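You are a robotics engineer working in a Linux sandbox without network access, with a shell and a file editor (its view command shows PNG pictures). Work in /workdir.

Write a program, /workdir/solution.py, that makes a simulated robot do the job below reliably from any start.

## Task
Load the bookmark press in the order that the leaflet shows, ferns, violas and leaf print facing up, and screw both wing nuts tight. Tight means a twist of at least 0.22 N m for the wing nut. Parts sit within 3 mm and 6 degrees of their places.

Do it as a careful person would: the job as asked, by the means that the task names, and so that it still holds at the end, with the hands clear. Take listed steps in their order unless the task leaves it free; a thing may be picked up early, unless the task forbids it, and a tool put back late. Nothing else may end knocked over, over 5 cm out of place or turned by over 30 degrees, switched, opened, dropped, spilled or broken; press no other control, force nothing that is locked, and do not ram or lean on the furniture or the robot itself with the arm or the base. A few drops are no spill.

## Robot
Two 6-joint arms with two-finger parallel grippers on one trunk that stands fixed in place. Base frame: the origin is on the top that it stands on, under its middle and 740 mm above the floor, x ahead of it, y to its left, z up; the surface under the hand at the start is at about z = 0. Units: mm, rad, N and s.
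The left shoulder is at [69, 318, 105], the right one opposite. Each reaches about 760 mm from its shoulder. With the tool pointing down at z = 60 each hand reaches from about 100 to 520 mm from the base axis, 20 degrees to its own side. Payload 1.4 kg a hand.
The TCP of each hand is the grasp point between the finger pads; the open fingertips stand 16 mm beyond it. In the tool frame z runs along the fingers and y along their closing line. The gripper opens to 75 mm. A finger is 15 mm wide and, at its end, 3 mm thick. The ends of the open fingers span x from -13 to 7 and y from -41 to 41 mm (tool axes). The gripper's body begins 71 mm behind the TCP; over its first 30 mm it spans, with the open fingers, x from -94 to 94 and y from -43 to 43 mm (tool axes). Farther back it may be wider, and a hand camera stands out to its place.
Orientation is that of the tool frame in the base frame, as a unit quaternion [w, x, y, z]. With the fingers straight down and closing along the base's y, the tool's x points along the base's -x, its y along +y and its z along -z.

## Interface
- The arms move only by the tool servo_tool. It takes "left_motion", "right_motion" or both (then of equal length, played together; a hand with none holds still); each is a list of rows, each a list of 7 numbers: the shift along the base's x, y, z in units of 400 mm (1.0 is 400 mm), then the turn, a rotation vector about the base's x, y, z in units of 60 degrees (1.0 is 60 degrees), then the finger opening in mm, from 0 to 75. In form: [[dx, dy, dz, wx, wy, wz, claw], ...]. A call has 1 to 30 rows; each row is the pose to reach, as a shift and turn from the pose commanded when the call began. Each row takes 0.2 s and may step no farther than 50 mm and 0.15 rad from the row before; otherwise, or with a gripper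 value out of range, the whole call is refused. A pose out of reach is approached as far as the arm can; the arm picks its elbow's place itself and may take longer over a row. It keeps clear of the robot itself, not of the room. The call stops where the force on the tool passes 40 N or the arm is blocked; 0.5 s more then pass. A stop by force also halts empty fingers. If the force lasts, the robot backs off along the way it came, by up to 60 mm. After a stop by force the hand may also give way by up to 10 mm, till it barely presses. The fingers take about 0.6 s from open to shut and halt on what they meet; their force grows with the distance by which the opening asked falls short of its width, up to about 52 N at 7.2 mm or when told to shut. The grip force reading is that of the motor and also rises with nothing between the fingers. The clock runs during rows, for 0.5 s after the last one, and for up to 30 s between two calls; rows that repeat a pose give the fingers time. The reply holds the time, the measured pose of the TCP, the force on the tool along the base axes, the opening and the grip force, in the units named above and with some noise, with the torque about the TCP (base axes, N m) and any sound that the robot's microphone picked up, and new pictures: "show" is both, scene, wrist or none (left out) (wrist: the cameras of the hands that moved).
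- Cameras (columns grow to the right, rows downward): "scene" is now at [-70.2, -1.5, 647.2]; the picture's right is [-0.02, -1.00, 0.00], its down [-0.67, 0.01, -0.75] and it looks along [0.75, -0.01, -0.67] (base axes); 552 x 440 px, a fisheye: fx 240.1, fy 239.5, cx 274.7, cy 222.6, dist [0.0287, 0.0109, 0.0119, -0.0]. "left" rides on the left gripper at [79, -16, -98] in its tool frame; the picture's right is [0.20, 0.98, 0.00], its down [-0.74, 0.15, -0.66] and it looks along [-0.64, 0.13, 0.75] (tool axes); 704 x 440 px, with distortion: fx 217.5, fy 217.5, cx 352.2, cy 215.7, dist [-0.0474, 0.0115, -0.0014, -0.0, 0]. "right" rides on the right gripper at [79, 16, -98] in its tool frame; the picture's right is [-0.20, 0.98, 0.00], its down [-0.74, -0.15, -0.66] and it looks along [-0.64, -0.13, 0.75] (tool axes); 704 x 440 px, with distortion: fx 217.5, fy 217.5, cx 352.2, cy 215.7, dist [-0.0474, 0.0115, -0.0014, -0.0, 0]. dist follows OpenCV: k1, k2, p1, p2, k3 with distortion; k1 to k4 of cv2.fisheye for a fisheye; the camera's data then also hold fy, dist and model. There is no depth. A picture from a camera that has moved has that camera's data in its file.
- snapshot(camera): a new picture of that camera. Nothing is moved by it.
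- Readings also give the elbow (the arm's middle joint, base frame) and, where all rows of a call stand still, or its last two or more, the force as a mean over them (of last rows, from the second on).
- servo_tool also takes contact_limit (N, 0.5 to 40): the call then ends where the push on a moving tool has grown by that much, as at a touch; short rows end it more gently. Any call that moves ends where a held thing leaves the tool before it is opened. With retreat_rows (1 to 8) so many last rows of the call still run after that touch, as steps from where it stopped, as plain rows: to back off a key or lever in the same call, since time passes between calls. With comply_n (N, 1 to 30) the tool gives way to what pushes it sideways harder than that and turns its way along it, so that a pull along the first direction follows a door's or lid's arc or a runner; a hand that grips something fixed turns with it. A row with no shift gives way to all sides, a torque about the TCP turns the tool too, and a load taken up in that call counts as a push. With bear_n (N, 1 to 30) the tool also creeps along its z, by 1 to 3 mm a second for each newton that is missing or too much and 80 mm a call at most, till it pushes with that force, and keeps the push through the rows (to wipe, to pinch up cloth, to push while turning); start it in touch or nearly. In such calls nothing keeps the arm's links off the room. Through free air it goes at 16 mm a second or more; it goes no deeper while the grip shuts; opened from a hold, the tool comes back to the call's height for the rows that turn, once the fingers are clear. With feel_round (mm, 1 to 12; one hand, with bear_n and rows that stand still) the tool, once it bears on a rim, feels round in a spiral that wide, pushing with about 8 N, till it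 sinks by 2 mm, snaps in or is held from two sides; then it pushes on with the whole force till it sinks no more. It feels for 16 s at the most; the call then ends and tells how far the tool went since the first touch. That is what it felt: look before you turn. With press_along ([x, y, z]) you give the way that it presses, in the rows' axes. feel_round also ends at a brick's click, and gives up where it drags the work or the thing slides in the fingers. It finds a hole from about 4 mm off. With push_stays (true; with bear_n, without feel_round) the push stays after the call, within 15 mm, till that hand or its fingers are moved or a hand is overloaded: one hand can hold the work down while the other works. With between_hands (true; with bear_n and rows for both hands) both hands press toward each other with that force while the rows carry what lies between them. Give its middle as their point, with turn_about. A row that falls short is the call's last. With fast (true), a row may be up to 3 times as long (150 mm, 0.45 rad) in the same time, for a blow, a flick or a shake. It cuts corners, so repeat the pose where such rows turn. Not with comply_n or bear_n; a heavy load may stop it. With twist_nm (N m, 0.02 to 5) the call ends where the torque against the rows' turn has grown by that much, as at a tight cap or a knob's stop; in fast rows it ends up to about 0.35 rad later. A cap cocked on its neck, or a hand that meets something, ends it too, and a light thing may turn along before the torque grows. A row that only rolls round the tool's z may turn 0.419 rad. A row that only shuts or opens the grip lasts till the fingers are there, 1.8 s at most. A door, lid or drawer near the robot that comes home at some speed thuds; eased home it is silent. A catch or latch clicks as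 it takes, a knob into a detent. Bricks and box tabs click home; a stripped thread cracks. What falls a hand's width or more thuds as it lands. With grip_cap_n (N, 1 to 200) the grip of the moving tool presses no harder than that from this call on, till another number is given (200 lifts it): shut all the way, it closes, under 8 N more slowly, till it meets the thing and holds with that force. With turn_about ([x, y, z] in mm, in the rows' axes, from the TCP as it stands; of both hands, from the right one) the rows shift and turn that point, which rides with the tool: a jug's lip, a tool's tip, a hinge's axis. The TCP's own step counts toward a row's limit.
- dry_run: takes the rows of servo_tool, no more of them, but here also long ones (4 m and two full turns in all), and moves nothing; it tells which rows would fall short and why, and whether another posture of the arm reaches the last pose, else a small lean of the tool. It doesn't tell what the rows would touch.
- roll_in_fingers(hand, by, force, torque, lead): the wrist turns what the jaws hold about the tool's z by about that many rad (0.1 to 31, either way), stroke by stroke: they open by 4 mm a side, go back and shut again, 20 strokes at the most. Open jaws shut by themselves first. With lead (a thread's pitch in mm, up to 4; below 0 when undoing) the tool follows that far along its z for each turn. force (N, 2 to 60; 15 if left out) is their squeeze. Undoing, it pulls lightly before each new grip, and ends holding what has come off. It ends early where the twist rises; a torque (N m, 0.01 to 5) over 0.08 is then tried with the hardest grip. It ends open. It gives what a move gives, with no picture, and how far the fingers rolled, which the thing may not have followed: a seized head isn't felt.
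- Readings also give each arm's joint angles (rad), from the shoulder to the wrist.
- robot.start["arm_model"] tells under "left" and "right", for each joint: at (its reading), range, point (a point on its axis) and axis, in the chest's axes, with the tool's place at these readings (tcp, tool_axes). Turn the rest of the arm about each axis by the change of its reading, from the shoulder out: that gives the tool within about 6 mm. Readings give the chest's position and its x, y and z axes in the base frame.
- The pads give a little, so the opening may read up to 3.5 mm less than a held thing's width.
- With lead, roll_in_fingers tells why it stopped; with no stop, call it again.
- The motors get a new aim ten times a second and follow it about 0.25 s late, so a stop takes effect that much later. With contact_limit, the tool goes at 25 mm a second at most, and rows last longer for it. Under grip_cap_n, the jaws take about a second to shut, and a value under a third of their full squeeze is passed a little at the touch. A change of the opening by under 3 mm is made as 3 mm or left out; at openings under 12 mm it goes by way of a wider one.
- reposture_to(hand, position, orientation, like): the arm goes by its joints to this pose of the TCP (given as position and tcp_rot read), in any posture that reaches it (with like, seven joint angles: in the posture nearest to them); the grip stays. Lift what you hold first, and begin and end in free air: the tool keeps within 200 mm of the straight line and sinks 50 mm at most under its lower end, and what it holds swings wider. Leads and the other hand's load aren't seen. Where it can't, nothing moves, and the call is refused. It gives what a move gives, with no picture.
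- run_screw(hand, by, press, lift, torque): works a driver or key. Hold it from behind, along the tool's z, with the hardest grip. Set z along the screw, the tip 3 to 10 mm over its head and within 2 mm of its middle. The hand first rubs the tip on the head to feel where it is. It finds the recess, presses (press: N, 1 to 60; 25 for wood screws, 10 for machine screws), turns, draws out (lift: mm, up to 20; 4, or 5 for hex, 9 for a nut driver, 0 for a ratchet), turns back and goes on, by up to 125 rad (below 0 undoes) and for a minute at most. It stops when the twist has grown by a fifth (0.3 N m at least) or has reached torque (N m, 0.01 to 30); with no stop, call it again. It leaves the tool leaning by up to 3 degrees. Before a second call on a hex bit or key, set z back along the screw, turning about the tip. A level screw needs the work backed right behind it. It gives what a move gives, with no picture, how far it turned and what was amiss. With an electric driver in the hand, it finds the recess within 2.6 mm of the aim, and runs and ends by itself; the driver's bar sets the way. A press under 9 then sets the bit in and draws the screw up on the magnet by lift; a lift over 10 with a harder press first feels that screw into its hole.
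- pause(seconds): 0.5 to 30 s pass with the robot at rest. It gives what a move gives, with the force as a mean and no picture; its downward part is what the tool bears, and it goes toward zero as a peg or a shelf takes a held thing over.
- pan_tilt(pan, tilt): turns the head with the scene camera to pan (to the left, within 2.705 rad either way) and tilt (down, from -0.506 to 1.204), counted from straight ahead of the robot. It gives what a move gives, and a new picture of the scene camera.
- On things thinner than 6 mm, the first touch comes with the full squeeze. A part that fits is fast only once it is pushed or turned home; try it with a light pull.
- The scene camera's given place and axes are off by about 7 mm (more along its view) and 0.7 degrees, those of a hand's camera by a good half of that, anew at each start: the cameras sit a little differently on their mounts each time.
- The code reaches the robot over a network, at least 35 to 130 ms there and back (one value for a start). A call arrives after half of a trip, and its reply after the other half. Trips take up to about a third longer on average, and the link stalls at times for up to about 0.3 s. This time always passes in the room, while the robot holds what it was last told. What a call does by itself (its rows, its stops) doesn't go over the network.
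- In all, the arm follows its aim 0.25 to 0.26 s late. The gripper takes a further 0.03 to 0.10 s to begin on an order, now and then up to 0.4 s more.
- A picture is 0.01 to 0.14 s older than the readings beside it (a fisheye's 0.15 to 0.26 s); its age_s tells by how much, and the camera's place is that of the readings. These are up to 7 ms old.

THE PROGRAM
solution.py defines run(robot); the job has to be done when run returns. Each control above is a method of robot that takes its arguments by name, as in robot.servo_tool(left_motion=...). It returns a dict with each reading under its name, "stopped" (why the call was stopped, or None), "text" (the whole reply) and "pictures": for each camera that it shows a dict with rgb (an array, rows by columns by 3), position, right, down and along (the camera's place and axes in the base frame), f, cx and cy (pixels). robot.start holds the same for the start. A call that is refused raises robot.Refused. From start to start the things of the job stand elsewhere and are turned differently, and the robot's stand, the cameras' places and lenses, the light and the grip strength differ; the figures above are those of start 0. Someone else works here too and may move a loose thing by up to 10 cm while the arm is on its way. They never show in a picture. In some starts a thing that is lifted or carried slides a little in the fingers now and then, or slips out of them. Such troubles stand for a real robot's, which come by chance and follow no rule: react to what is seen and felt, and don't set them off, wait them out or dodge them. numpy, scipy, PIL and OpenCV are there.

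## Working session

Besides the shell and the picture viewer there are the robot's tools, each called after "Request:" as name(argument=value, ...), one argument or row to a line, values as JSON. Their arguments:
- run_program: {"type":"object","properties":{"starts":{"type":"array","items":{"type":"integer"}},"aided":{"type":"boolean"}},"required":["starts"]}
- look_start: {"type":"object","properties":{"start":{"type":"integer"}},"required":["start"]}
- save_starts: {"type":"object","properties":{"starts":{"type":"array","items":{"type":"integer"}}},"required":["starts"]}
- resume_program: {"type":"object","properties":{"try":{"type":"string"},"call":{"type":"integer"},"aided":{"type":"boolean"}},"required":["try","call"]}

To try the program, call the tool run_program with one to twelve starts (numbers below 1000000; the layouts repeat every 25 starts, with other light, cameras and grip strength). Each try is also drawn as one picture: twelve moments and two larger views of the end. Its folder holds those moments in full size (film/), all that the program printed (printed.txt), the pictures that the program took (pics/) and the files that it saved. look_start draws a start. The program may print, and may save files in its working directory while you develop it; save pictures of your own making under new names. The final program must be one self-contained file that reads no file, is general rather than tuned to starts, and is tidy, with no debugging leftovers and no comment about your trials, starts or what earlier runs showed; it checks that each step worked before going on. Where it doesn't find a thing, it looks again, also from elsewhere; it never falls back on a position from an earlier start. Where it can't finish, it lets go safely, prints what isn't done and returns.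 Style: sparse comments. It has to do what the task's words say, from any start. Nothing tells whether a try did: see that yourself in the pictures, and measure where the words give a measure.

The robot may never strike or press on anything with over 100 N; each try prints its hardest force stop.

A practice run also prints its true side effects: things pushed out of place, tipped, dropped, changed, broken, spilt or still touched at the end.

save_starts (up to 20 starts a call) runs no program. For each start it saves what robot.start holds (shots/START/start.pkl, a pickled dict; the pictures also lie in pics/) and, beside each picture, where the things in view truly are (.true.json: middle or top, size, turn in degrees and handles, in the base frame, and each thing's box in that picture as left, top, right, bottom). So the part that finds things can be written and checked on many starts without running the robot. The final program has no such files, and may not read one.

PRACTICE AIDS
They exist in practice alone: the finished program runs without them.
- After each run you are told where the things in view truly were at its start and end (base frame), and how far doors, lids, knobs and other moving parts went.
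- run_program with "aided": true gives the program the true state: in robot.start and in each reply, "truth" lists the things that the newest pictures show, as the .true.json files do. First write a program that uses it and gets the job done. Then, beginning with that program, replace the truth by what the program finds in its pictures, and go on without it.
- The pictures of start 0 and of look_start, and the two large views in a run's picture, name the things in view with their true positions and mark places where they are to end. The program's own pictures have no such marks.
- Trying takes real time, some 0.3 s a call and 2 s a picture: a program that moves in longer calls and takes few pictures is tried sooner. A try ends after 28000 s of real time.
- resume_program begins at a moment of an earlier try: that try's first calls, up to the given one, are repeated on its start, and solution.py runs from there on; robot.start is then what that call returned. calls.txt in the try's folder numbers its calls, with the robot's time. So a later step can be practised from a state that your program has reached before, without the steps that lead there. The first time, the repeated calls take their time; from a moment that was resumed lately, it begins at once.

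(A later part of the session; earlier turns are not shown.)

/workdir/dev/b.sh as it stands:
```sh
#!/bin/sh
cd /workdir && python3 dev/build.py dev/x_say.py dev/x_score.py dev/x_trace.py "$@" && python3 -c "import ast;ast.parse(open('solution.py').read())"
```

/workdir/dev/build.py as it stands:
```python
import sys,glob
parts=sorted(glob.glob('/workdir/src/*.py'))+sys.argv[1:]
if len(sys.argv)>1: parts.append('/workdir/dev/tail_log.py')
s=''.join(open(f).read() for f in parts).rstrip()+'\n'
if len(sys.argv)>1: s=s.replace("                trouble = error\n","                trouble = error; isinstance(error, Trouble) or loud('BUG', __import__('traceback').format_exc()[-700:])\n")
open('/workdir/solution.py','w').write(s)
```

```bash
cd /workdir && cat src/k_press.py
```

```text
# ---------------------------------------------------------------- loading the press

LAYERS = ('fern', 'spacer', 'viola', 'spacer', 'top')
APPROACH = (7, 5.3, 3.8, 2.7, 2, 1.6, 1.3, 1, .8, .6)
SWEEP = 200 * DEG
STRADDLE = 58.
IDLE, BEARING, TIGHT = .06, .07, .29


def holes_of(kind):
    """The middles of a thing's holes on its underside."""
    if kind in THICKNESS:
        return np.array([(-STUD_X, 0, -THICKNESS[kind]), (STUD_X, 0, -THICKNESS[kind])])
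    return np.array([(0, 0, -WASHER_THICK if kind == 'washer' else 0.)])


def turned_beyond(wanted, limit, tools):
    return norm(log6(inv(wanted) @ tools)[..., 3:]) - limit * DEG


class Press(Carrier):
    def __init__(self, robot):
        super().__init__(robot)
        self.origin, self.idle_twists = None, {hand: [IDLE] * 5 for hand in self.hands}

    @property
    def base(self):
        self.gather('base')
        return self.all('base')[0]

    def touched(self, layer=None):
        """Takes it that the press may have shifted a little, and adds a layer to its model."""
        base = self.renew(self.base, level(*self.base.pose[:2, 3], 0, yaw_of(self.base.pose)), standing(2, 1))
        if layer:
            base.top, base.print = base.top + THICKNESS[layer], layer
        base.model = press_edges(base.top, base.print, self.washers, tuple(self.nuts))
        base.boxes = press_boxes(base.top, self.nuts)

    def stud(self, side):
        return self.base.pose @ shift(side * STUD_X)

    def workable(self, hand, tools, force, spare=0.):
        """At which of these poses over the press the hand can bear down with this force, with so much to spare."""
        good = np.isfinite(strain(hand, tools, (0, 20), .01 + spare / 300))
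        good &= joint_room(hand.pressing(tools, force)) > spare / 300
        good[good] = self.clearance(hand, hand.joints(tools[good]), STRADDLE, self.all('base', *LAYERS)) > spare
        if good.any():
            q = hand.pressing(tools[good], force)
            centres, radii = hand.balls(q, WING_SPAN)
            good[good] = self.unhindered(hand, q) & ((self.off_body(hand, centres) - radii).min(1) > spare + 6)
        return good

    def sweep(self, hand, frame, side, spare=0.):
        """Length and clockwise end of the widest range through which the hand can turn a nut on this stud."""
        yaws = np.arange(72) * 5 * DEG
        good = self.workable(hand, frame @ level(side * STUD_X, 0, 47, yaws) @ wing_grip(), 25, spare)
        runs = [np.argmin(np.r_[np.roll(good, -k), False]) - 1 for k in range(len(yaws))]
        length = max(runs) * 5 * DEG
        return length, yaws[np.argmax(runs)] + max(length - SWEEP, 0) / 2

    def turners(self, frame, side, spare=0.):
        return [hand for hand in self.hands if self.sweep(hand, frame, side, spare)[0] > SWEEP + (spare - 6) * DEG]

    def turner(self, side):
        """The hand that is to turn the nut on this stud, and the yaw at which its strokes end."""
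        for spare in (25, 12, 5, 0):
            for hand in self.turners(self.base.pose, side, spare):
                return hand, self.sweep(hand, self.base.pose, side, spare)[1]
        raise Trouble('no hand can turn the nut')

    def move_press(self, poses, costs):
        goals = Goals(poses, costs, (0, 14), tilt_beyond(20), self.hands)
        hand = self.fetch('base', lambda: goals)
        self.set_down(hand, self.goal_for(hand, goals))

    def place_press(self, sides=(1, -1), spare=8.):
        """Moves the press a little if it stands where no hand can turn one of the nuts."""
        for _ in range(3):
            base = self.base
            if all(self.turners(base.pose, side, spare) for side in sides):
                return
            moves = self.random.normal(size=(3000, 3)) * self.random.uniform(.2, 1, (3000, 1)) * [80, 80, .7]
            poses = level(*(base.pose[:2, 3] + moves[:, :2]).T, .3, yaw_of(base.pose) + moves[:, 2])
            room = self.elbow_room(base, poses)
            costs = norm(moves / [20, 20, .2]) + np.maximum(25 - room, 0) / 8
            good = (k for k in np.argsort(costs)[::2] if room[k] > 8
                    and all(self.turners(poses[k], side, 16) for side in sides))
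            good = list(itertools.islice(good, 12))
            if good:
                self.origin = base.pose if self.origin is None else self.origin
                self.move_press(poses[good], costs[good])
        raise Trouble('the press cannot be brought within reach')

    def return_press(self):
        if self.origin is not None:
            moved = log6(inv(self.origin) @ self.base.pose)
            if norm(moved[:2]) > 42 or abs(wrap(moved[5], np.pi)) > 25 * DEG:
                flip = np.pi * (abs(moved[5]) > np.pi / 2)
                poses = self.origin @ level(*grid((0, -15, 15), (0, -15, 15), (.3,), (flip, flip - .15, flip + .15)))
                good = self.elbow_room(self.base, poses) > 3
                if good.any():
                    self.move_press(poses[good], norm(poses[good, :2, 3] - self.origin[:2, 3]) / 10)

    def over_studs(self, kind, side=0):
        """The poses in which a thing's holes meet the tops of the studs."""
        base, hands, unfit = self.base, self.hands, tilt_beyond(28)
        if kind == 'nut':
            hand, last = self.turner(side)
            hands, yaws = [hand], last + np.array([np.pi, 0])
            unfit = partial(turned_beyond, self.nut_tool(side, 0, yaws[0]), 3)
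        else:
            yaws = np.arange(0, 2 * np.pi, np.pi if kind in LAYERS else 15 * DEG)
        poses = base.pose @ level(side * STUD_X, 0, STUD_TOP - holes_of(kind)[0, 2], yaws)
        return Goals(poses, 0 * yaws, (base.top + 4 - STUD_TOP if kind in LAYERS else -6, 14), unfit, hands)

    def view_press(self, hand, over, chance):
        """Looks at the studs past the held thing, from close to where it is to go."""
        base = self.base
        moves = shift(*grid((-30, 0, 30), (-70, -50, -35, 35, 50, 70), (15, 28)))
        tools = base.pose @ moves @ inv(base.pose) @ over
        q = hand.joints(tools)
        marks = apply(base.pose, [(x, 0, z) for x in (-STUD_X, STUD_X) for z in (base.top + 3, STUD_TOP)]
                      + [(x, y, base.top) for x in (-100, -40, 40, 100) for y in (-25, 25)])
        merit = self.in_sight(hand, tools, marks) @ np.r_[[2] * 4, [1] * 8] - norm(moves[:, :3, 3]) / 30
        merit -= 99 * ((joint_room(q) < .02) | (self.clearance(hand, q, hand.gap, loaded=True) < 8))
        self.travel(hand, tools[np.argmax(merit + chance * self.random.random(len(merit)))], [over])
        view = self.inspect(hand)
        self.confirm(view, base)
        return view is hand.last_view and norm(log6(inv(base.pose) @ self.base.pose) * [1, 1, 1, 80, 80, 80]) < 8

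    def caught(self, hand):
        """Raises a nut held over a stud; if the press comes along, the nut is on the thread and is lowered again."""
        side = hand.held.kind == 'nut' and self.stud_under(hand.tool() @ hand.grasp, 10.)
        if side:
            hand.nudge(18 * Z)
            fit = locate(self.look(hand), self.base.model, self.base.pose, spread_of(2, 4, 1, 2.5, 1))
            if fit.score > .4 and apply(fit.pose, side * STUD_X * X)[2] > 4:
                return hand.nudge(-18 * Z)
        return False

    def thread_on(self, kind, side=0):
        """Fetches a thing and brings its holes a little way down over the studs."""
        goals, holes = partial(self.over_studs, kind, side), holes_of(kind)
        hand = self.fetch(kind, goals)
        for attempt in range(6):
            goal = inv(self.base.pose) @ self.goal_for(hand, goals())
            if not self.view_press(hand, self.base.pose @ goal @ inv(hand.grasp), 2. * attempt):
                continue
            over = self.base.pose @ goal @ inv(hand.grasp)
            hand.creep(over, APPROACH, apply(hand.grasp, holes), early=3)
            hand.nudge(((over - hand.tool())[2, 3] - (5 if kind == 'nut' else 6.5)) * Z, 2.)
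            self.inspect(hand)
            off = apply(inv(self.base.pose) @ hand.tool() @ hand.grasp, holes) - apply(goal, holes)
            if off[:, 2].max() < (-1.5 if kind == 'nut' else -3) and norm(off[:, :2]).max() < 3 or self.caught(hand):
                return hand
            hand.nudge(((over - hand.aimed())[2, 3] + 14) * Z)
            self.touched()
        raise Trouble(f'the {kind} does not go onto the studs')

    def in_place(self, thing, side):
        """Tells whether the thing lies on the stack with its holes around the studs; then it is no longer loose."""
        holes = apply(inv(self.stud(side)) @ thing.pose, holes_of(thing.kind))
        if cdist(holes, on_plane(holes_of(thing.kind)[:, :2], self.base.top)).min(1).max() > 3.5:
            return False
        thing.present = False
        self.loose[thing.kind] -= 1
        return True

    def drop_on(self, hand, side):
        """Lets the held thing slide down the studs and checks how it lies."""
        held, holes = inv(self.base.pose) @ hand.tool() @ hand.grasp, holes_of(hand.held.kind)
        if not side:
            low = np.vstack([grid((-6, 6), (-25, 25), (TIP,)).T, apply(hand.grasp, holes)])
            hand.nudge((self.base.top + 2.5 - apply(inv(self.base.pose) @ hand.tool(), low)[:, 2].min()) * Z, 6.)
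        place = level(0, 0, self.base.top - holes[0, 2], yaw_of(held) if side else np.pi * (held[0, 0] < 0))
        thing = self.add(hand.held.at(self.stud(side) @ place, spread_of(1, 2, 1.5, .7, .7)))
        self.let_go(hand)
        self.touched()
        views = [self.look(hand)]
        for attempt in range(3):
            if attempt:
                views.append(self.view_of(thing.middle(), self.base.top, radius=70., unlike=views))
                self.confirm(views[-1], self.base)
            thing = self.confirm(views[-1], thing)
            if self.in_place(thing, side):
                return
        raise Trouble(f'the {thing.kind} does not lie in its place')

    def lay(self, kind, side=0):
        """Lays a plate on both studs or a washer on one, unless it has already slipped into its place."""
        self.gather(kind)
        if not any(self.in_place(thing, side) for thing in self.all(kind)):
            self.drop_on(self.thread_on(kind, side), side)
        if side:
            self.washers += (side,)
        self.touched(None if side else kind)

    def nut_tool(self, side, height, yaw):
        return self.stud(side) @ level(0, 0, height, yaw) @ wing_grip()

    def clear_sweep(self, side):
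        hand, last = self.turner(side)
        self.make_way(hand, hand.pressing(self.nut_tool(side, 47, last + np.linspace(SWEEP, 0, 6)), 15))
        return hand, last

    def stud_under(self, T, spare=0.):
        """The side of the stud that a nut in this pose sits on, or 0."""
        for base in self.all('base'):
            x, y, z = apply(inv(base.pose), T[:3, 3])
            if np.hypot(abs(x) - STUD_X, y) < 4 + spare and z < STUD_TOP + 1 + spare and T[2, 2] > .8:
                return 1 if x > 0 else -1
        return 0

    def seat_nut(self, side, nut, T):
        local, nut.present = inv(self.base.pose) @ T, False
        self.nuts[side] = local[2, 3], yaw_of(local)
        self.loose['nut'] -= 1

    def start_nut(self, side):
        """Sets a nut on the stud and gives it its first half turn."""
        hand = self.thread_on('nut', side)
        self.seat_nut(side, hand.held, hand.tool() @ hand.grasp)
        hand.held = None
        self.clear_sweep(side)
        stud, shares = self.stud(side), np.linspace(0, 1, 30)
        turns = stud @ level(0, 0, -1.6 * shares, -np.pi * shares) @ inv(stud)
        hand.run(hand.paced(hand.joints(turns @ hand.aimed()), 20))
        hand.grip(58)

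    def find_nut(self, view, side, turns=(0, -.5, .5)):
        """Measures the height and turn of the nut on this stud; tells whether it is there."""
        (height, yaw), stud, found = self.nuts[side], self.stud(side), []
        for turned, aside in itertools.product(turns, (1, 4) if self.base in view.sightings else (3,)):
            fit = locate(view, nut_edges, stud @ level(0, 0, height, yaw + turned), spread_of(aside, 1.5, 1, 1, 12))
            brass = evidence([view], 'nut', fit.pose[None], NUT_BODY).mean()
            found.append((fit.score + brass - .12 * (aside == 4), aside, inv(stud) @ fit.pose))
        merit, aside, nut = max(found, key=lambda item: item[0])
        if merit < .8:
            return False
        self.nuts[side] = min(nut[2, 3], height + .2), yaw_of(nut)
        if aside > 1:
            self.renew(self.base, self.base.pose @ shift(*nut[:2, 3]), standing(3, 3))
        return True

    def check_nut(self, side):
        """Finds the press anew, and forgets the nut on this stud if it is not there."""
        views = []
        for _ in range(3):
            views.append(self.view_of(apply(self.stud(side), STUD_TOP * Z), 50., unlike=views))
            self.confirm(views[-1], self.base)
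            if self.find_nut(views[-1], side, np.arange(6) * 30 * DEG):
                return
        del self.nuts[side]
        self.loose['nut'] += 1
        self.touched()

    def straddle(self, hand, side, target):
        """Brings the open fingers to this pose about the nut."""
        stud, hand.opening = self.stud(side), STRADDLE
        begin, end = inv(stud) @ hand.aimed(), inv(stud) @ target
        if norm((end - begin)[:3, 3]) > 30:
            self.travel(hand, hand.raised(target, 30), [target])
            hand.glide(shift(z=22) @ target, target, step=10.)
        else:
            rolled = hand.aim[5] - hand.joints(target)[5]
            angle = rolled + wrap(yaw_of(end) - yaw_of(begin) - rolled)
            shares = np.linspace(0, 1, int(abs(angle) / .13) + 3)[1:]
            hand.run(hand.joints(stud @ turn(Z, shares * angle) @ between(begin, turn(Z, -angle) @ end, shares)))

    def twist(self, hand, side):
        """The twist about the stud, beyond what the joints' friction shows while the nut runs freely."""
        readings = self.idle_twists[hand]
        readings.append((hand.torque + np.cross((hand.tool() - self.stud(side))[:3, 3] / 1000, hand.force))[2])
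        return readings[-1] - np.median(readings)

    def stroke(self, hand, side, tools, width, force, limit=None):
        """Grips the nut and turns it along these tool poses, bearing down so that the press stays put.

        With a limit it goes step by step and stops at that twist. Tells whether the nut has resisted.
        """
        begin = hand.tool()
        hand.grip(0, grip_cap_n=200)
        if abs(hand.gap - width) > 4:
            raise Trouble('the fingers missed the wings')
        path, twists = hand.pressing(tools, force), [0.] * 8
        hand.run(np.linspace(hand.aim, path[0], 4)[1:], rest=0)
        if limit:
            for q in path[1:]:
                hand.run([q], rest=0)
                twists.append(self.twist(hand, side))
                resists = max(twists[-1] - .07, min(twists[-2:]), 1.15 * np.mean(twists[-8:])) > limit
                if resists:
                    break
        else:
            resists = not hand.run(path[1:], may_stop=True, twist_nm=.15)
        turned, stud = wrap(yaw_of(inv(begin) @ hand.tool()) - 1) + 1, self.stud(side)
        self.nuts[side] = np.subtract(self.nuts[side], (turned * PITCH / (2 * np.pi), turned))
        eased = stud @ turn(Z, 2 * DEG * resists - turned) @ inv(stud) @ tools[0]
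        hand.run([hand.pressing(eased, share * force) for share in (1, .6, .3, 0)], rest=0)
        hand.grip(STRADDLE)
        return resists

    def run_down(self, hand, side, last):
        """Turns the nut by the tips of its wings till it begins to bear."""
        for _ in range(24):
            for looked in (False, True):
                height, yaw = self.nuts[side]
                yaw = last + .2 + (yaw - last - .2) % np.pi
                self.straddle(hand, side, self.nut_tool(side, height, yaw))
                if not looked:
                    self.watch_nut(hand, side)
            near = height < self.base.top + WASHER_THICK + 2.5
            yaws = np.linspace(yaw, last, int((yaw - last) / .12) + 2)
            tools = self.nut_tool(side, height - (yaw - yaws) * PITCH / (2 * np.pi), yaws)
            if self.stroke(hand, side, tools, WING_SPAN, 15, BEARING if near else None):
                return
        raise Trouble('the nut does not run down')

    def watch_nut(self, hand, side):
        self.touched()
        view = self.look(hand)
        self.recognise(view, self.base)
        if not self.find_nut(view, side):
            raise Trouble('the nut is not on its stud')

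    def tighten(self, hand, side):
        """Twists the nut by the faces of one wing, which cannot slip; the inner wing steadies the press best."""
        self.watch_nut(hand, side)
        height, yaw = self.nuts[side]
        if height > self.base.top + WASHER_THICK + 2.5:
            return False
        wing, end = grid((0, np.pi), (0, np.pi))[..., None]
        tools = (self.stud(side) @ level(0, 0, self.base.top + WASHER_THICK, yaw + wing - np.arange(18) * 2 * DEG)
                 @ level(11.3, 0, HUB_HEIGHT + 2, end) @ DOWN @ shift(z=-TIP))
        steps = np.cumprod(self.workable(hand, tools, 34), 1).sum(1)
        best = np.argmax(np.minimum(steps, 14) - 3 * side * np.cos(yaw + wing[:, 0] - .3))
        if steps[best] < 4:
            raise Trouble('the wings are out of reach')
        self.make_way(hand, hand.pressing(tools[best, :steps[best]:3], 34))
        self.straddle(hand, side, tools[best, 0])
        return self.stroke(hand, side, tools[best, :steps[best]], WING_THICK - 1, 34, TIGHT)

    def screw(self, side):
        if side in self.nuts:
            self.check_nut(side)
        self.gather('nut')
        for nut in self.all('nut'):
            if self.stud_under(nut.pose):
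                self.seat_nut(self.stud_under(nut.pose), nut, nut.pose)
        self.place_press([side], 3.)
        if side not in self.nuts:
            self.start_nut(side)
        hand, last = self.clear_sweep(side)
        for _ in range(6):
            self.run_down(hand, side, last)
            if self.tighten(hand, side) or self.tighten(hand, side):
                hand.glide(shift(z=24) @ hand.aimed(), hand.raised(hand.aimed(), 45))
                return
        raise Trouble('the nut does not get tight')

    def recover(self):
        """Lifts the hands clear after trouble and sets down what they still hold."""
        for hand in self.hands:
            if hand.held:
                hand.grip(0, may_stop=True)
                if abs(hand.gap - hand.hold.width) > 4 or self.caught(hand):
                    self.add(hand.held.at(hand.tool() @ hand.grasp, standing(10, 10))).present = False
                    hand.held = None
            if self.free(hand, hand.aim) < 13:
                if not hand.held:
                    hand.grip(hand.gap + 16, may_stop=True)
                hand.glide(hand.raised(hand.aimed(), 14), hand.raised(hand.aimed(), 50), step=10., may_stop=True)
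            if hand.held:
                self.lay_aside(hand)

    def attempt(self, step, tries=8):
        """Runs the step till it has worked; returns what went wrong if it never did."""
        trouble = None
        for _ in range(tries):
            try:
                if trouble:
                    self.recover()
                return step()
            except Exception as error:
                trouble = error
        with suppress(Trouble):
            self.recover()
        return trouble

    def withdraw(self):
        for hand in self.hands:
            with suppress(Trouble):
                if hand.held:
                    lowest = apply(hand.tool() @ hand.grasp, hand.held.corners())[:, 2].min()
                    hand.nudge(-lowest * Z, contact_limit=6, may_stop=True)
                    self.let_go(hand)
            with suppress(Trouble):
                spots = self.parking(hand)
                if len(spots):
                    self.drive(hand, spots[np.argmin(norm(spots - hand.q))])


def run(robot):
    press = Press(robot)
    steps = [('find the parts', press.take_stock), ('bring the press within reach', press.place_press)]
    steps += [(f'lay on the {kind}', partial(press.lay, kind)) for kind in LAYERS]
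    steps += [('put on a washer', partial(press.lay, 'washer', side)) for side in (1, -1)]
    steps += [('screw a wing nut tight', partial(press.screw, side)) for side in (1, -1)]
    steps += [('put the press back', press.return_press)]
    for done, (_, step) in enumerate(steps):
        trouble = press.attempt(step)
        if trouble:
            print(f"Stopped because {trouble}. Not done: {', '.join(name for name, _ in steps[done:])}.")
            break
    else:
        print('The press is loaded and both wing nuts are tight.')
    press.withdraw()
```

```bash
cd /workdir && cat dev/x_say.py dev/x_score.py dev/x_trace.py dev/tail_log.py; cat dev/mv.py
```

```text
D6 = np.array([1, 1, 1, 57.3, 57.3, 57.3]); NOTES = dict(moves=[])
def say(*a):
    f = lambda x: f'{x:.2f}' if isinstance(x, (float, np.floating)) else '[' + ' '.join(f'{v:.1f}' for v in x.ravel()) + ']' if isinstance(x, np.ndarray) else str(x)
    print(f'#{len(REC.log) - 1}', *map(f, a))
_hand_run = Hand.run
def _logged_run(s, path, *a, **k):
    q0, a0 = s.q.copy(), s.aim.copy(); r = _hand_run(s, path, *a, **k); NOTES['moves'].append((s.name, q0, a0, np.array(path), s.q.copy(), r, bool(s.held))); return r
Hand.run = _logged_run


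NAMES = {'bookmark press base': 'base', 'fern blotter': 'fern', 'viola blotter': 'viola', 'corrugated spacer': 'spacer', 'press top board': 'top', 'wing nut board': 'board', 'wide washer': 'washer', 'wing nut': 'nut', 'leaflet': 'leaflet'}
def true_things():
    out = []
    for n, a, r in REC.log:
        for t in r.get('truth') or []:
            if t['name'] in NAMES:
                out = [o for o in out if o['name'] != t['name'] or norm(np.subtract(o['centre'], t['centre'])) > 20] + [t]
    return out
def score(J):
    T = true_things(); s = ''
    for t in J.all(*set(NAMES.values()) - {'leaflet'}):
        m = t.middle(); d = [norm(m[:2] - o['centre'][:2]) for o in T if NAMES[o['name']] == t.kind] or [999]
        s += f' {t.kind[:2]}{min(d):.0f}'
    return s


VERBOSE = False
def hook(cls, name, after=None, before=None):
    f = getattr(cls, name)
    def g(s, *a, **k):
        if before: before(s, *a, **k)
        r = f(s, *a, **k)
        if after: after(s, r, *a, **k)
        return r
    setattr(cls, name, g)
def note(*a):
    import io, contextlib
    b = io.StringIO()
    with contextlib.redirect_stdout(b): say(*a)
    NOTES.setdefault('lines', []).append(b.getvalue().rstrip())
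    with open('trace.txt', 'a') as f: f.write(b.getvalue())
    if VERBOSE: print(b.getvalue().rstrip())
def loud(*a):
    note(*a)
    if not VERBOSE: say(*a)
_tinit = Trouble.__init__
def _ti(s, *a):
    _tinit(s, *a); import sys
    f = sys._getframe(1); names = []
    while f and len(names) < 5:
        if f.f_code.co_name not in ('g', '<genexpr>', '<lambda>'): names.append(f.f_code.co_name)
        f = f.f_back
    (note if 'view_of' in names or 'tour' in names or 'uncover' in names else loud)('TROUBLE', *a, '/'.join(names))
Trouble.__init__ = _ti
def _keep(s, *a, **k):
    global J
    J = s
def _fit(v, t):
    f = v.fits.get(t); return 'none' if f is None else f'{f.score:.2f}/{f.share:.2f}/{v.astray.get(t, -1) if v.sightings else -1:.1f}'
hook(Finder, 'explore', lambda s, r: note('explored', len(s.overviews), score(s)), _keep)
hook(Finder, 'search', lambda s, r, lost, *a: note('found', lost.kind, r.middle()), lambda s, lost, *a: (note if lost.kind == 'nut' and not s.all('rest') else loud)('search', lost.kind))
hook(Finder, 'take_stock', lambda s, r: (note('stock', len(s.views), score(s)), [note('nut', n.pose[2, :3] * 57.3, apply(n.pose, 5 * Z), sum(n in v.sightings for v in s.views)) for n in s.all('nut')], NOTES.update(stock=[(t.kind, t.pose, t.spread) for t in s.all()], errors=[h.errors for h in s.hands])))
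hook(Watch, 'tour', lambda s, r, h, *a: note('tour', h.name, h.calibrated, h.errors[:6] / DEG, h.errors[6:9]))
hook(Finder, 'recognise', lambda s, r, v, t: note('  see', t.kind, bool(r), _fit(v, t), '' if r is None or r is t else 'renewed ' + _fit(v, r), '%.2f' % evidence([v], 'nut', t.pose[None], NUT_BODY).mean() if t.kind == 'nut' else '%.2f' % washer_merit([v], t.pose[None])[0] if t.kind == 'washer' else ''))
hook(Carrier, 'pick_up', lambda s, r, p: note('picked', r, p.hand.gap), lambda s, p: note('pick', p.thing.kind, p.grip.width, p.hand.name, p.cost, p.thing.middle(), tilt_of(p.thing.pose @ p.tool) / DEG, '->', p.goal[:3, 3], tilt_of(p.goal @ p.tool) / DEG))
_inspect = Carrier.inspect
def _ins(s, h):
    g = h.grasp; v = _inspect(s, h); note('  held', v.held.score, log6(inv(g) @ h.grasp) * D6, h.gap, h.force); return v
Carrier.inspect = _ins
hook(Hand, 'creep', lambda s, r, T, *a, **k: note('  creep', r, (s.tool() - T)[2, 3]))
hook(Carrier, 'set_down', lambda s, r, h, g: note('set down', r.kind, r.pose[2, :3] * 57.3, (r.pose - g)[:3, 3]))
hook(Carrier, 'drag', lambda s, r, t: loud('drag', t.kind, r))
hook(Press, 'move_press', lambda s, r, *a: loud('moved press', log6(inv(s.origin) @ s.base.pose) * D6))
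hook(Press, 'thread_on', lambda s, r, *a: note('threaded', log6(inv(s.base.pose) @ r.tool() @ r.grasp) * D6))
hook(Press, 'drop_on', lambda s, r, *a: note('dropped', log6(inv(s.base.pose) @ [t for t in s.things if t.kind != 'base'][-1].pose) * D6))
hook(Press, 'find_nut', lambda s, r, v, side, *a: note('  nut', r, s.nuts[side][0], wrap(s.nuts[side][1] - s._was[1]) / DEG, _fit(v, s.base), log6(inv([t for t in s.things if t.kind == 'base'][-2].pose) @ s.base.pose)[[0, 1, 5]] * D6[[0, 1, 5]], _nut_truth()), lambda s, v, side, *a: setattr(s, '_was', s.nuts[side]))
def _nut_truth():
    return ' '.join(f"T{t['foot_top_z'][0]:.0f}/{t['tilt']}/{t['yaw']:.0f}" for t in (REC.truth or []) if t['name'] == 'wing nut' and t['centre'][2] > 40 or 'base' in t['name'])
def _st0(s, h, *a): s._n = len(s.idle_twists[h]); s._l = len(REC.log)
def _st1(s, r, h, side, tools, width, force, limit=None):
    F = max(x[2][h.name + '_ft_force'][2] for x in REC.log[s._l:])
    (loud if limit == TIGHT else note)('stroke', r, len(tools), 'gap', REC.log[s._l][2][h.name + '_finger_gap'], 'F', F, *[round(t * 100) for t in s.idle_twists[h][s._n:]])
hook(Press, 'stroke', _st1, _st0)
hook(Hand, 'look', lambda s, r: setattr(r, 'call', len(REC.log) - 1))


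# ---- dev only
import pickle, time, traceback
np.set_printoptions(precision=2, suppress=True, linewidth=170)
class Recorder:
    def __init__(s, robot):
        s._r = robot; s.start = robot.start; s.Refused = robot.Refused; s.log = []; s.n = 0; s.truth = robot.start.get('truth'); s.keep('start', {}, robot.start)
    def keep(s, name, args, r):
        if r.get('truth'): s.truth = r['truth']
        r = dict(r); r['pictures'] = {c: dict(p, rgb=cv2.imencode('.png', p['rgb'])[1]) for c, p in r.get('pictures', {}).items()}
        s.log.append((name, args, r))
    def __getattr__(s, name):
        def call(**args):
            try: r = getattr(s._r, name)(**args)
            except s.Refused as e: s.log.append((name, args, dict(refused=str(e), pictures={}))); raise
            s.keep(name, args, r); return r
        return call
_run = run
def run(robot):
    global REC
    rec = REC = Recorder(robot); t = time.process_time()
    try: _run(rec)
    finally:
        if 'J' in globals(): NOTES['views'] = [(v.call, v.camera, v.tool, v.gap, v.hand.name) for v in J.views]; NOTES['things'] = [(t.kind, t.pose, t.present, t.top) for t in J.things]; NOTES['hands'] = [(h.errors, h.mount) for h in J.hands]
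        NOTES['source'] = open('solution.py').read(); data = pickle.dumps((rec.log, NOTES))
        for i in range(0, len(data), 20000000): open(f'log{i // 20000000}.part', 'wb').write(data[i:i + 20000000])
        print('cpu', round(time.process_time() - t), 'MB', __import__('resource').getrusage(0).ru_maxrss // 1024)
"when did the fixed things (and others) move?"
from lib import *
for run in sys.argv[1:]:
    log,notes=load(run);last={}
    for i,(n,a,r) in enumerate(log):
        for t in r.get('truth') or []:
            k=t['name']
            if k in('leaflet','wing nut board') or 'rest' in k or 'yard' in k:
                v=np.r_[t['centre'],t['yaw']]
                if k in last and norm(v-last[k][0])>2.1: print(run,k,last[k][1],i,v-last[k][0])
                if k not in last or norm(v-last[k][0])>2.1: last[k]=[v,i]
                last[k][1]=i
```

```bash
cd /workdir && cat src/j_carry.py
```

```text
# ---------------------------------------------------------------- carrying

# Tool poses in a thing's frame, how awkward each is, the fingers' opening, their force and the width that they hold.
Grip = namedtuple('Grip', 'tools costs opening force width')

# Poses to put a thing in, their costs, the heights above them that it passes, the angle by which
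# a tool pose is unfit for them, and the hands that may do it.
Goals = namedtuple('Goals', 'poses costs heights unfit hands')
Plan = namedtuple('Plan', 'cost hand thing grip tool goal')
LEEWAY = 2.5


def wing_grip(tilt=0., end=0., depth=6.5):
    return shift(z=WING_WIDEST) @ turn(X, tilt) @ turn(Z, end + np.pi / 2) @ DOWN @ shift(z=depth - TIP)


def nut_grips():
    """By the tips of the wings, by the faces of the hub with the fingers short of the wings, and across the hub."""
    end, tilt, roll, less = grid((0, np.pi), np.arange(-175, 181, 5) * DEG, (0, -.15, .15), (0, 1.2, 3))
    depth = np.where(abs(tilt) < .4, 6.5, 4.5) + 19 * abs(np.sin(roll) * np.sin(tilt)) - less
    wings = turn(Z, roll) @ wing_grip(tilt, end, depth), 15 * abs(roll) + less * (1 + less * abs(np.sin(tilt)))
    side, end, pitch = grid((0, np.pi), (0, np.pi), np.arange(-25, 26, 5) * DEG)
    hub = (level(0, 0, HUB_HEIGHT / 2, side + pitch) @ turn(X, np.pi / 2) @ turn(Z, end)
           @ shift(z=-TIP - 4 - 3 * abs(pitch)))
    faces = [Grip(hub, abs(pitch) / (12 * DEG) + cost, opening, 18, HUB_HEIGHT - .5) for opening, cost in ((26, 0), (16, 3))]
    end, roll, pitch = grid((0, np.pi), (0, -.4, .4), np.arange(-175, 181, 5) * DEG)
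    tips = shift(z=np.minimum(1.8 + 4 * abs(pitch), 5)) @ downward(end + roll, pitch)
    tools, costs = tips @ shift(z=2 * (abs(pitch) > .8) - TIP), 15 * abs(roll) + 5 * np.minimum(abs(pitch), 1.5)
    across = [Grip(tools, costs + cost, opening, 18, 2 * HUB_RADIUS - .5) for opening, cost in ((30, 8), (22, 11))]
    return [Grip(*wings, 54, 18, WING_SPAN), *faces, *across]


@lru_cache(None)
def grips(kind):
    if kind == 'nut':
        return nut_grips()
    if kind == 'washer':
        yaw, pitch, depth = grid(np.arange(24) * 15 * DEG, np.arange(-32, 33, 8) * DEG, (5, 3.5, 2.6))
        tools = turn(Z, yaw) @ shift(z=-depth) @ downward(0, pitch) @ shift(z=-TIP)
        return [Grip(tools, abs(pitch) / (8 * DEG) + 5 - depth, 36, 12, 22.8)]
    if kind == 'base':
        end, offset, pitch = grid((0, np.pi), (0, 12), np.arange(-16, 17, 4) * DEG)
        tips, costs = turn(Z, end) @ shift(-offset, 0, 7) @ downward(0, pitch), abs(pitch) / (6 * DEG) + offset / 12
    else:
        end, offset, pitch, lean, less = grid((0, np.pi), (-20, 0, 14, 28, 48, 72), np.arange(-24, 25, 6) * DEG,
                                              np.arange(-12, 13, 3) * DEG, (0, 2, 3.5, 4.7))
        thin = THICKNESS[kind] < 5
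        depth = np.where(lean, 5.3, 6.5 if thin else 8) + 25 * abs(np.sin(lean)) - less
        tips = turn(Z, end) @ shift(-offset, 0, -depth) @ downward(0, pitch, lean)
        costs = abs(pitch) / (12 * DEG) + abs(lean) / (3 * DEG) + abs(offset - 20) / (30 if thin else 15) + 1.5 * less
    return [Grip(tips @ shift(z=-TIP), costs, 63, {'top': 25, 'base': 35}.get(kind, 10), 49.6)]


def tilt_of(tools):
    return np.arccos(np.clip(-tools[..., 2, 2], -1, 1))


def tilt_beyond(limit):
    return lambda tools: tilt_of(tools) - limit * DEG


def rise(tools, opened):
    """How far the tool must rise for its lower finger to keep its height while the fingers open by so much."""
    return abs(tools[..., 2, 1]) * opened / 2


def parting(grip):
    """How far the fingers open to let go."""
    return max(grip.opening, 28)


def strain(hand, tools, heights, least=.03):
    """How hard it is for the arm to hold these poses at these heights above them; infinite if it cannot."""
    q = np.array([hand.joints(shift(z=height) @ tools) for height in heights])
    room, folded = joint_room(q).min(0), np.maximum(q[0, ..., 2] - 2.2, 0)
    costs = 12 * np.maximum(.2 - room, 0) + 8 * folded + norm(tools[..., :2, 3] - hand.foot[:2]) / 200 + tilt_of(tools)
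    return np.where(room > least, costs, np.inf)


def settled(thing, T):
    """The thing as it comes to rest when it is let go in this pose on the table."""
    if thing.kind != 'nut':
        return thing.at(T, standing(3, 3 if thing.print else .1))
    return Finder.settled_nut(level(*T[:2, 3], 0, yaw_of(T)) if T[2, 2] > .8 else T)


class Carrier(Finder):
    leeway = LEEWAY

    def roomy(self, hand, tools, heights, opening, skip):
        q = hand.joints(np.array([shift(z=height) @ tools for height in heights]))
        good = self.clearance(hand, q, opening, skip, floor=-2.2).min(0) > self.leeway
        if good.any():
            good[good] = self.unhindered(hand, q[-1, good])
        return good

    def placings(self, hand, thing, grip, goals, slack=0.):
        """Plans that put a thing held by one of these grips at one of the goals, the cheapest first."""
        ends = goals.poses[:, None] @ grip.tools
        goal, tool = np.nonzero(goals.unfit(ends) < slack)
        if not len(goal):
            return
        ends = ends[goal, tool]
        totals = grip.costs[tool] + goals.costs[goal] + strain(hand, ends, goals.heights, .005 if slack else .03)
        order, used = np.argsort(totals)[:min(600, np.isfinite(totals).sum())], set()
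        skip = [thing] + self.all('base') * bool(thing.kind == 'base' or goals.poses[0, 2, 3] > 40)
        for begin in range(0, len(order), 60):
            batch = order[begin:begin + 60]
            opened = shift(z=10 * slack + rise(ends[batch], parting(grip) - grip.width)) @ ends[batch]
            for k in batch[self.roomy(hand, opened, goals.heights, parting(grip), skip)]:
                if goal[k] not in used:
                    used.add(goal[k])
                    yield Plan(totals[k], hand, thing, grip, grip.tools[tool[k]], goals.poses[goal[k]])

    def plans(self, thing, goals, count=1):
        """The cheapest ways to take the thing and put it at one of the goals."""
        found, graze = [], 3.6 * (thing.kind == 'washer')
        for hand, grip in itertools.product(goals.hands, grips(thing.kind)):
            tools = thing.pose @ grip.tools
            costs = np.where(tilt_of(tools) < 52 * DEG, grip.costs + .5 * (not hand.calibrated), np.inf)
            costs[np.isfinite(costs)] += strain(hand, tools[np.isfinite(costs)], (0, 14))
            usable = np.argsort(costs)[:min(900, np.isfinite(costs).sum())]
            usable = usable[self.roomy(hand, tools[usable], (graze, 14), grip.opening, [thing])]
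            if thing.kind in THICKNESS:
                usable = usable[self.clearance(hand, hand.joints(tools[usable]), grip.width, [thing], floor=-2.2) > 1.6]
            usable = usable[::len(usable) * len(goals.poses) // 60000 + 1]
            grip = grip._replace(tools=grip.tools[usable], costs=costs[usable])
            found += itertools.islice(self.placings(hand, thing, grip, goals), count)
        return sorted(found, key=lambda plan: plan.cost)

    def elbow_room(self, thing, poses):
        """Distance of the thing in these poses from all other things, the robot's feet and the area's border."""
        balls = thing.balls()
        points = apply(poses, balls[:, :3])
        room = [other.distance(points * [1, 1, .2]) for other in self.all() if other is not thing]
        room += [norm(points[..., :2] - foot[:2]) - 75 for foot in (0 * Z, *(hand.foot for hand in self.hands))]
        return (np.min(room + [self.inside(points) - BORDER + 30], 0) - balls[:, 3]).min(-1)

    def remoteness(self, places):
        """Grows as these places leave the zone in which a hand works with ease."""
        reach = np.min([abs(norm((places - hand.foot)[:, :2]) - 330) + 40 * (not hand.calibrated)
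                        for hand in self.hands], 0)
        return (np.maximum(reach - 60, 0) + np.maximum(240 - places[:, 0], 0)) / 30

    def table_goals(self, thing, upright=False):
        """Random free places on the table; a nut rights itself if it is let go leaning a little."""
        x, y, yaw, lean = self.random.uniform((100, -600, -np.pi, -1), (560, 600, np.pi, 1), (12000, 4)).T
        poses, costs, lean = level(x, y, 0, yaw), 0 * x, np.cbrt(lean) * 33 * DEG
        if upright:
            poses, costs = shift(z=HUB_RADIUS * abs(np.sin(lean)) + .3) @ poses @ turn(X, lean), abs(lean) / (15 * DEG)
        elif thing.kind == 'nut':
            way = self.random.integers(1, 3, len(x))
            poses = shift(z=HUB_LEVELS[way] + .2) @ poses @ turn(X, np.sign(lean) * NUT_TILTS[way])
            poses, costs = poses @ shift(z=-HUB_HEIGHT / 2), 3. * way
        else:
            poses = shift(z=.3 - thing.corners()[:, 2].min()) @ poses
        room = self.elbow_room(thing, poses)
        hardship = np.maximum(40 - room, 0) / 10 + self.remoteness(poses[:, :3, 3])
        good = np.argsort(hardship + 4 * self.random.random(len(x)))
        good = good[room[good] > 14][:900]
        return Goals(poses[good], (costs + hardship)[good], (0, 14), tilt_beyond(64), self.hands)

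    def detour(self, thing, goals, stages=2):
        """A plan that sets the thing down where it can be taken on to the goals, after so many stages at most."""
        thing.present, was = False, thing.present
        try:
            for upright in (True, False) if thing.kind == 'nut' and stages > 1 else (thing.kind == 'nut',):
                for plan in self.plans(thing, self.table_goals(thing, upright), 10):
                    moved = settled(thing, plan.goal)
                    if self.plans(moved, goals) if upright or thing.kind != 'nut' else self.detour(moved, goals, 1):
                        return plan
        finally:
            thing.present = was

    def disturb(self, thing, T, doubt):
        """Takes it that the thing now lies about there; a nut may have rolled over and has to be found anew."""
        spread = np.maximum(np.sqrt(np.diag(covariance(thing.spread))), standing(doubt, doubt))
        self.renew(thing, T, spread).present = thing.kind != 'nut'

    def pick_up(self, plan):
        """Takes the thing, unless a last look shows that it lies too far from where it was planned."""
        hand, thing, grip = plan.hand, plan.thing, plan.grip
        self.calibrate(hand)
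        hand.opening, planned = max(grip.opening + 6, 42), thing.pose @ plan.tool
        self.travel(hand, hand.raised(planned, 45), [planned])
        view = self.look(hand)
        thing = self.confirm(view, thing)
        target = thing.pose @ plan.tool
        if view is not hand.last_view:
            self.travel(hand, hand.raised(planned, 45), [planned])
        if norm(log6(inv(planned) @ target) * [1, 1, 1, 30, 30, 30]) > 6:
            return False
        hand.opening = grip.opening
        try:
            if hand.creep(target, (14, 9, 5, 2, 0)) > 4:
                raise Trouble(f'the fingers do not get around the {thing.kind}')
            hand.grip(0, grip_cap_n=grip.force)
            if abs(hand.gap - grip.width) > 3.5:
                raise Trouble(f'the fingers missed the {thing.kind}')
        except Trouble:
            self.disturb(thing, thing.pose, 3)
            raise
        hand.held, hand.hold, hand.grasp, thing.present = thing, grip, inv(hand.tool()) @ thing.pose, False
        hand.glide(shift(z=14) @ target, hand.raised(target, 45), step=12.)
        self.leeway = LEEWAY
        self.inspect(hand)
        return True

    def inspect(self, hand):
        view = self.look(hand)
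        if abs(hand.gap - hand.hold.width) > 4:
            raise Trouble(f'the {hand.held.kind} has slipped')
        return view

    def goals_for(self, hand, goals, slack):
        """The goals that suit the thing as it now lies in the fingers, the best first."""
        grip = hand.hold._replace(tools=inv(hand.grasp)[None], costs=np.zeros(1))
        return (plan.goal for plan in self.placings(hand, hand.held, grip, goals, slack))

    def goal_for(self, hand, goals):
        for goal in self.goals_for(hand, goals, 8 * DEG):
            return goal
        raise Trouble(f'the {hand.held.kind} lies awkwardly in the fingers')

    def let_go(self, hand):
        tool, width, growth = hand.aimed(), hand.gap, parting(hand.hold) + 2 - hand.gap
        for opened in np.linspace(0, growth, int(rise(tool, growth) / 2.5) + 2)[1:]:
            hand.run([hand.joints(shift(z=rise(tool, opened - 3)) @ tool)], width + opened)
        hand.held, back = None, hand.aimed() @ shift(z=-18)
        back = back if hand.reaches(back, 0) else hand.raised(hand.aimed(), 18)
        hand.glide(back, step=8., rest=0)
        hand.glide(hand.raised(back, 32), opening=max(hand.opening, 42))

    def set_down(self, hand, goal):
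        thing = hand.held
        self.travel(hand, hand.raised(goal @ inv(hand.grasp), 45), [goal @ inv(hand.grasp)])
        self.inspect(hand)
        hand.creep(goal @ inv(hand.grasp), (12, 6, 2.5, 0))
        thing = self.add(settled(thing, goal))
        self.let_go(hand)
        view = self.look(hand)
        return self.search(thing, [thing.middle()], [view]) if thing.kind == 'nut' else self.confirm(view, thing)

    def lay_aside(self, hand, near=None):
        """Sets the held thing down on the table, if it can be at the given pose or near it."""
        uprights = (True, False) if near is None else (near[2, 2] > .8,)
        for slack, upright in itertools.product((2 * DEG, 12 * DEG), uprights if hand.held.kind == 'nut' else (False,)):
            goals = self.table_goals(hand.held, upright)
            if near is not None:
                poses = np.concatenate([near[None], goals.poses])
                goals = goals._replace(poses=poses, costs=np.r_[-2, goals.costs] + norm(poses - near)[:, :3].sum(1) / 50)
            for goal in self.goals_for(hand, goals, slack):
                return self.set_down(hand, goal)
        raise Trouble(f'there is no place for the {hand.held.kind}')

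    def drags(self, thing):
        """Hand, first tool pose and stroke of ways to push the thing to a handier place, the best first."""
        level_frame = level(*thing.middle()[:2], 0, yaw_of(thing.pose))
        heading, yaw, lean, back, length = grid(np.arange(0, 360, 90 if thing.print else 45) * DEG,
                                                np.arange(12) * 30 * DEG, np.arange(0, 43, 6) * DEG, (6, 10, 15), (45, 75))
        ways = (level_frame @ turn(Z, heading))[:, :3, 0]
        corners = apply(thing.pose, thing.corners())
        behind = (ways @ (thing.middle() - corners).T).max(1) + back
        tips = (thing.middle() - behind[:, None] * ways) * [1, 1, 0] + max(thing.middle()[2] - 5, 2) * Z
        strokes, moves = (length + back)[:, None] * ways, np.vstack([0 * Z, length[:, None] * ways])
        points = apply(thing.pose, thing.balls()[:, :3]) + np.multiply.outer((.25, .5, .75, 1), moves[1:, None])
        blocked = np.min([other.distance(points).min((0, 2)) for other in self.all() if other is not thing], 0) < -1
        hardship = 4 * self.remoteness(thing.middle() + moves)
        if not thing.print:
            hardship += np.maximum(30 - self.elbow_room(thing, pose(moves) @ thing.pose), 0) / 2
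        hardship = np.where(blocked | (hardship[1:] > hardship[0] - 1), np.inf, hardship[1:])
        found = []
        for hand in self.hands:
            out = unit((thing.middle() - hand.foot) * [1, 1, 0])
            tools = pose(tips, rot(np.outer(lean, np.cross(out, Z)))) @ downward(yaw) @ shift(z=-TIP)
            costs = strain(hand, tools, (0, 14)) + strain(hand, pose(strokes) @ tools, (0,)) + 2 * lean + back / 5 + hardship
            best = np.argsort(costs)[:min(500, np.isfinite(costs).sum())]
            best = best[self.roomy(hand, tools[best], (0, 8), 2, ())]
            for share in (.33, .67, 1):
                best = best[self.roomy(hand, pose(share * strokes[best]) @ tools[best], (0,), 2, [thing])]
            found += [(costs[k], hand, inv(thing.pose) @ tools[k], strokes[k], length[k]) for k in best[:1]]
        return sorted(found, key=lambda drag: drag[0])

    def drag(self, thing):
        for _, hand, tool, stroke, length in self.drags(thing):
            self.calibrate(hand)
            hand.opening, planned = 40., thing.pose @ tool
            self.travel(hand, hand.raised(planned, 45), [planned])
            view = self.look(hand)
            thing = self.confirm(view, thing)
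            if view is hand.last_view and norm((thing.pose @ tool - planned)[:3, 3]) < 6:
                hand.grip(0, grip_cap_n=10)
                hand.creep(thing.pose @ tool, (14, 9, 5, 2, 0), [(0, 0, TIP)])
                self.disturb(thing, pose(length * unit(stroke)) @ thing.pose, 8)
                hand.nudge(stroke, 6.)
                hand.glide(pose(8 * Z - 4 * unit(stroke)) @ hand.aimed(), hand.raised(hand.aimed(), 45))
                hand.grip(60)
            return True
        return False

    def fetch(self, kind, goals):
        """Takes a thing in a hand that can put it at one of the goals, by way of the table if need be."""
        for _ in range(9):
            self.gather(kind)
            things = self.all(kind)
            direct = sorted((plan for thing in things for plan in self.plans(thing, goals())), key=lambda p: p.cost)
            if direct:
                if self.pick_up(direct[0]):
                    return direct[0].hand
                continue
            detours = sorted(filter(None, (self.detour(thing, goals()) for thing in things)), key=lambda p: p.cost)
            if detours:
                if self.pick_up(detours[0]):
                    self.lay_aside(detours[0].hand, detours[0].goal)
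            elif not any(self.drag(thing) for thing in things):
                break
        for thing in self.all(kind):
            thing.present = False
        self.leeway = max(self.leeway - 1.5, -2)
        raise Trouble(f'the {kind} cannot be taken')
```

```bash
cd /workdir && dev/b.sh && wc solution.py
```

```text
  2536  15685 128676 solution.py
```

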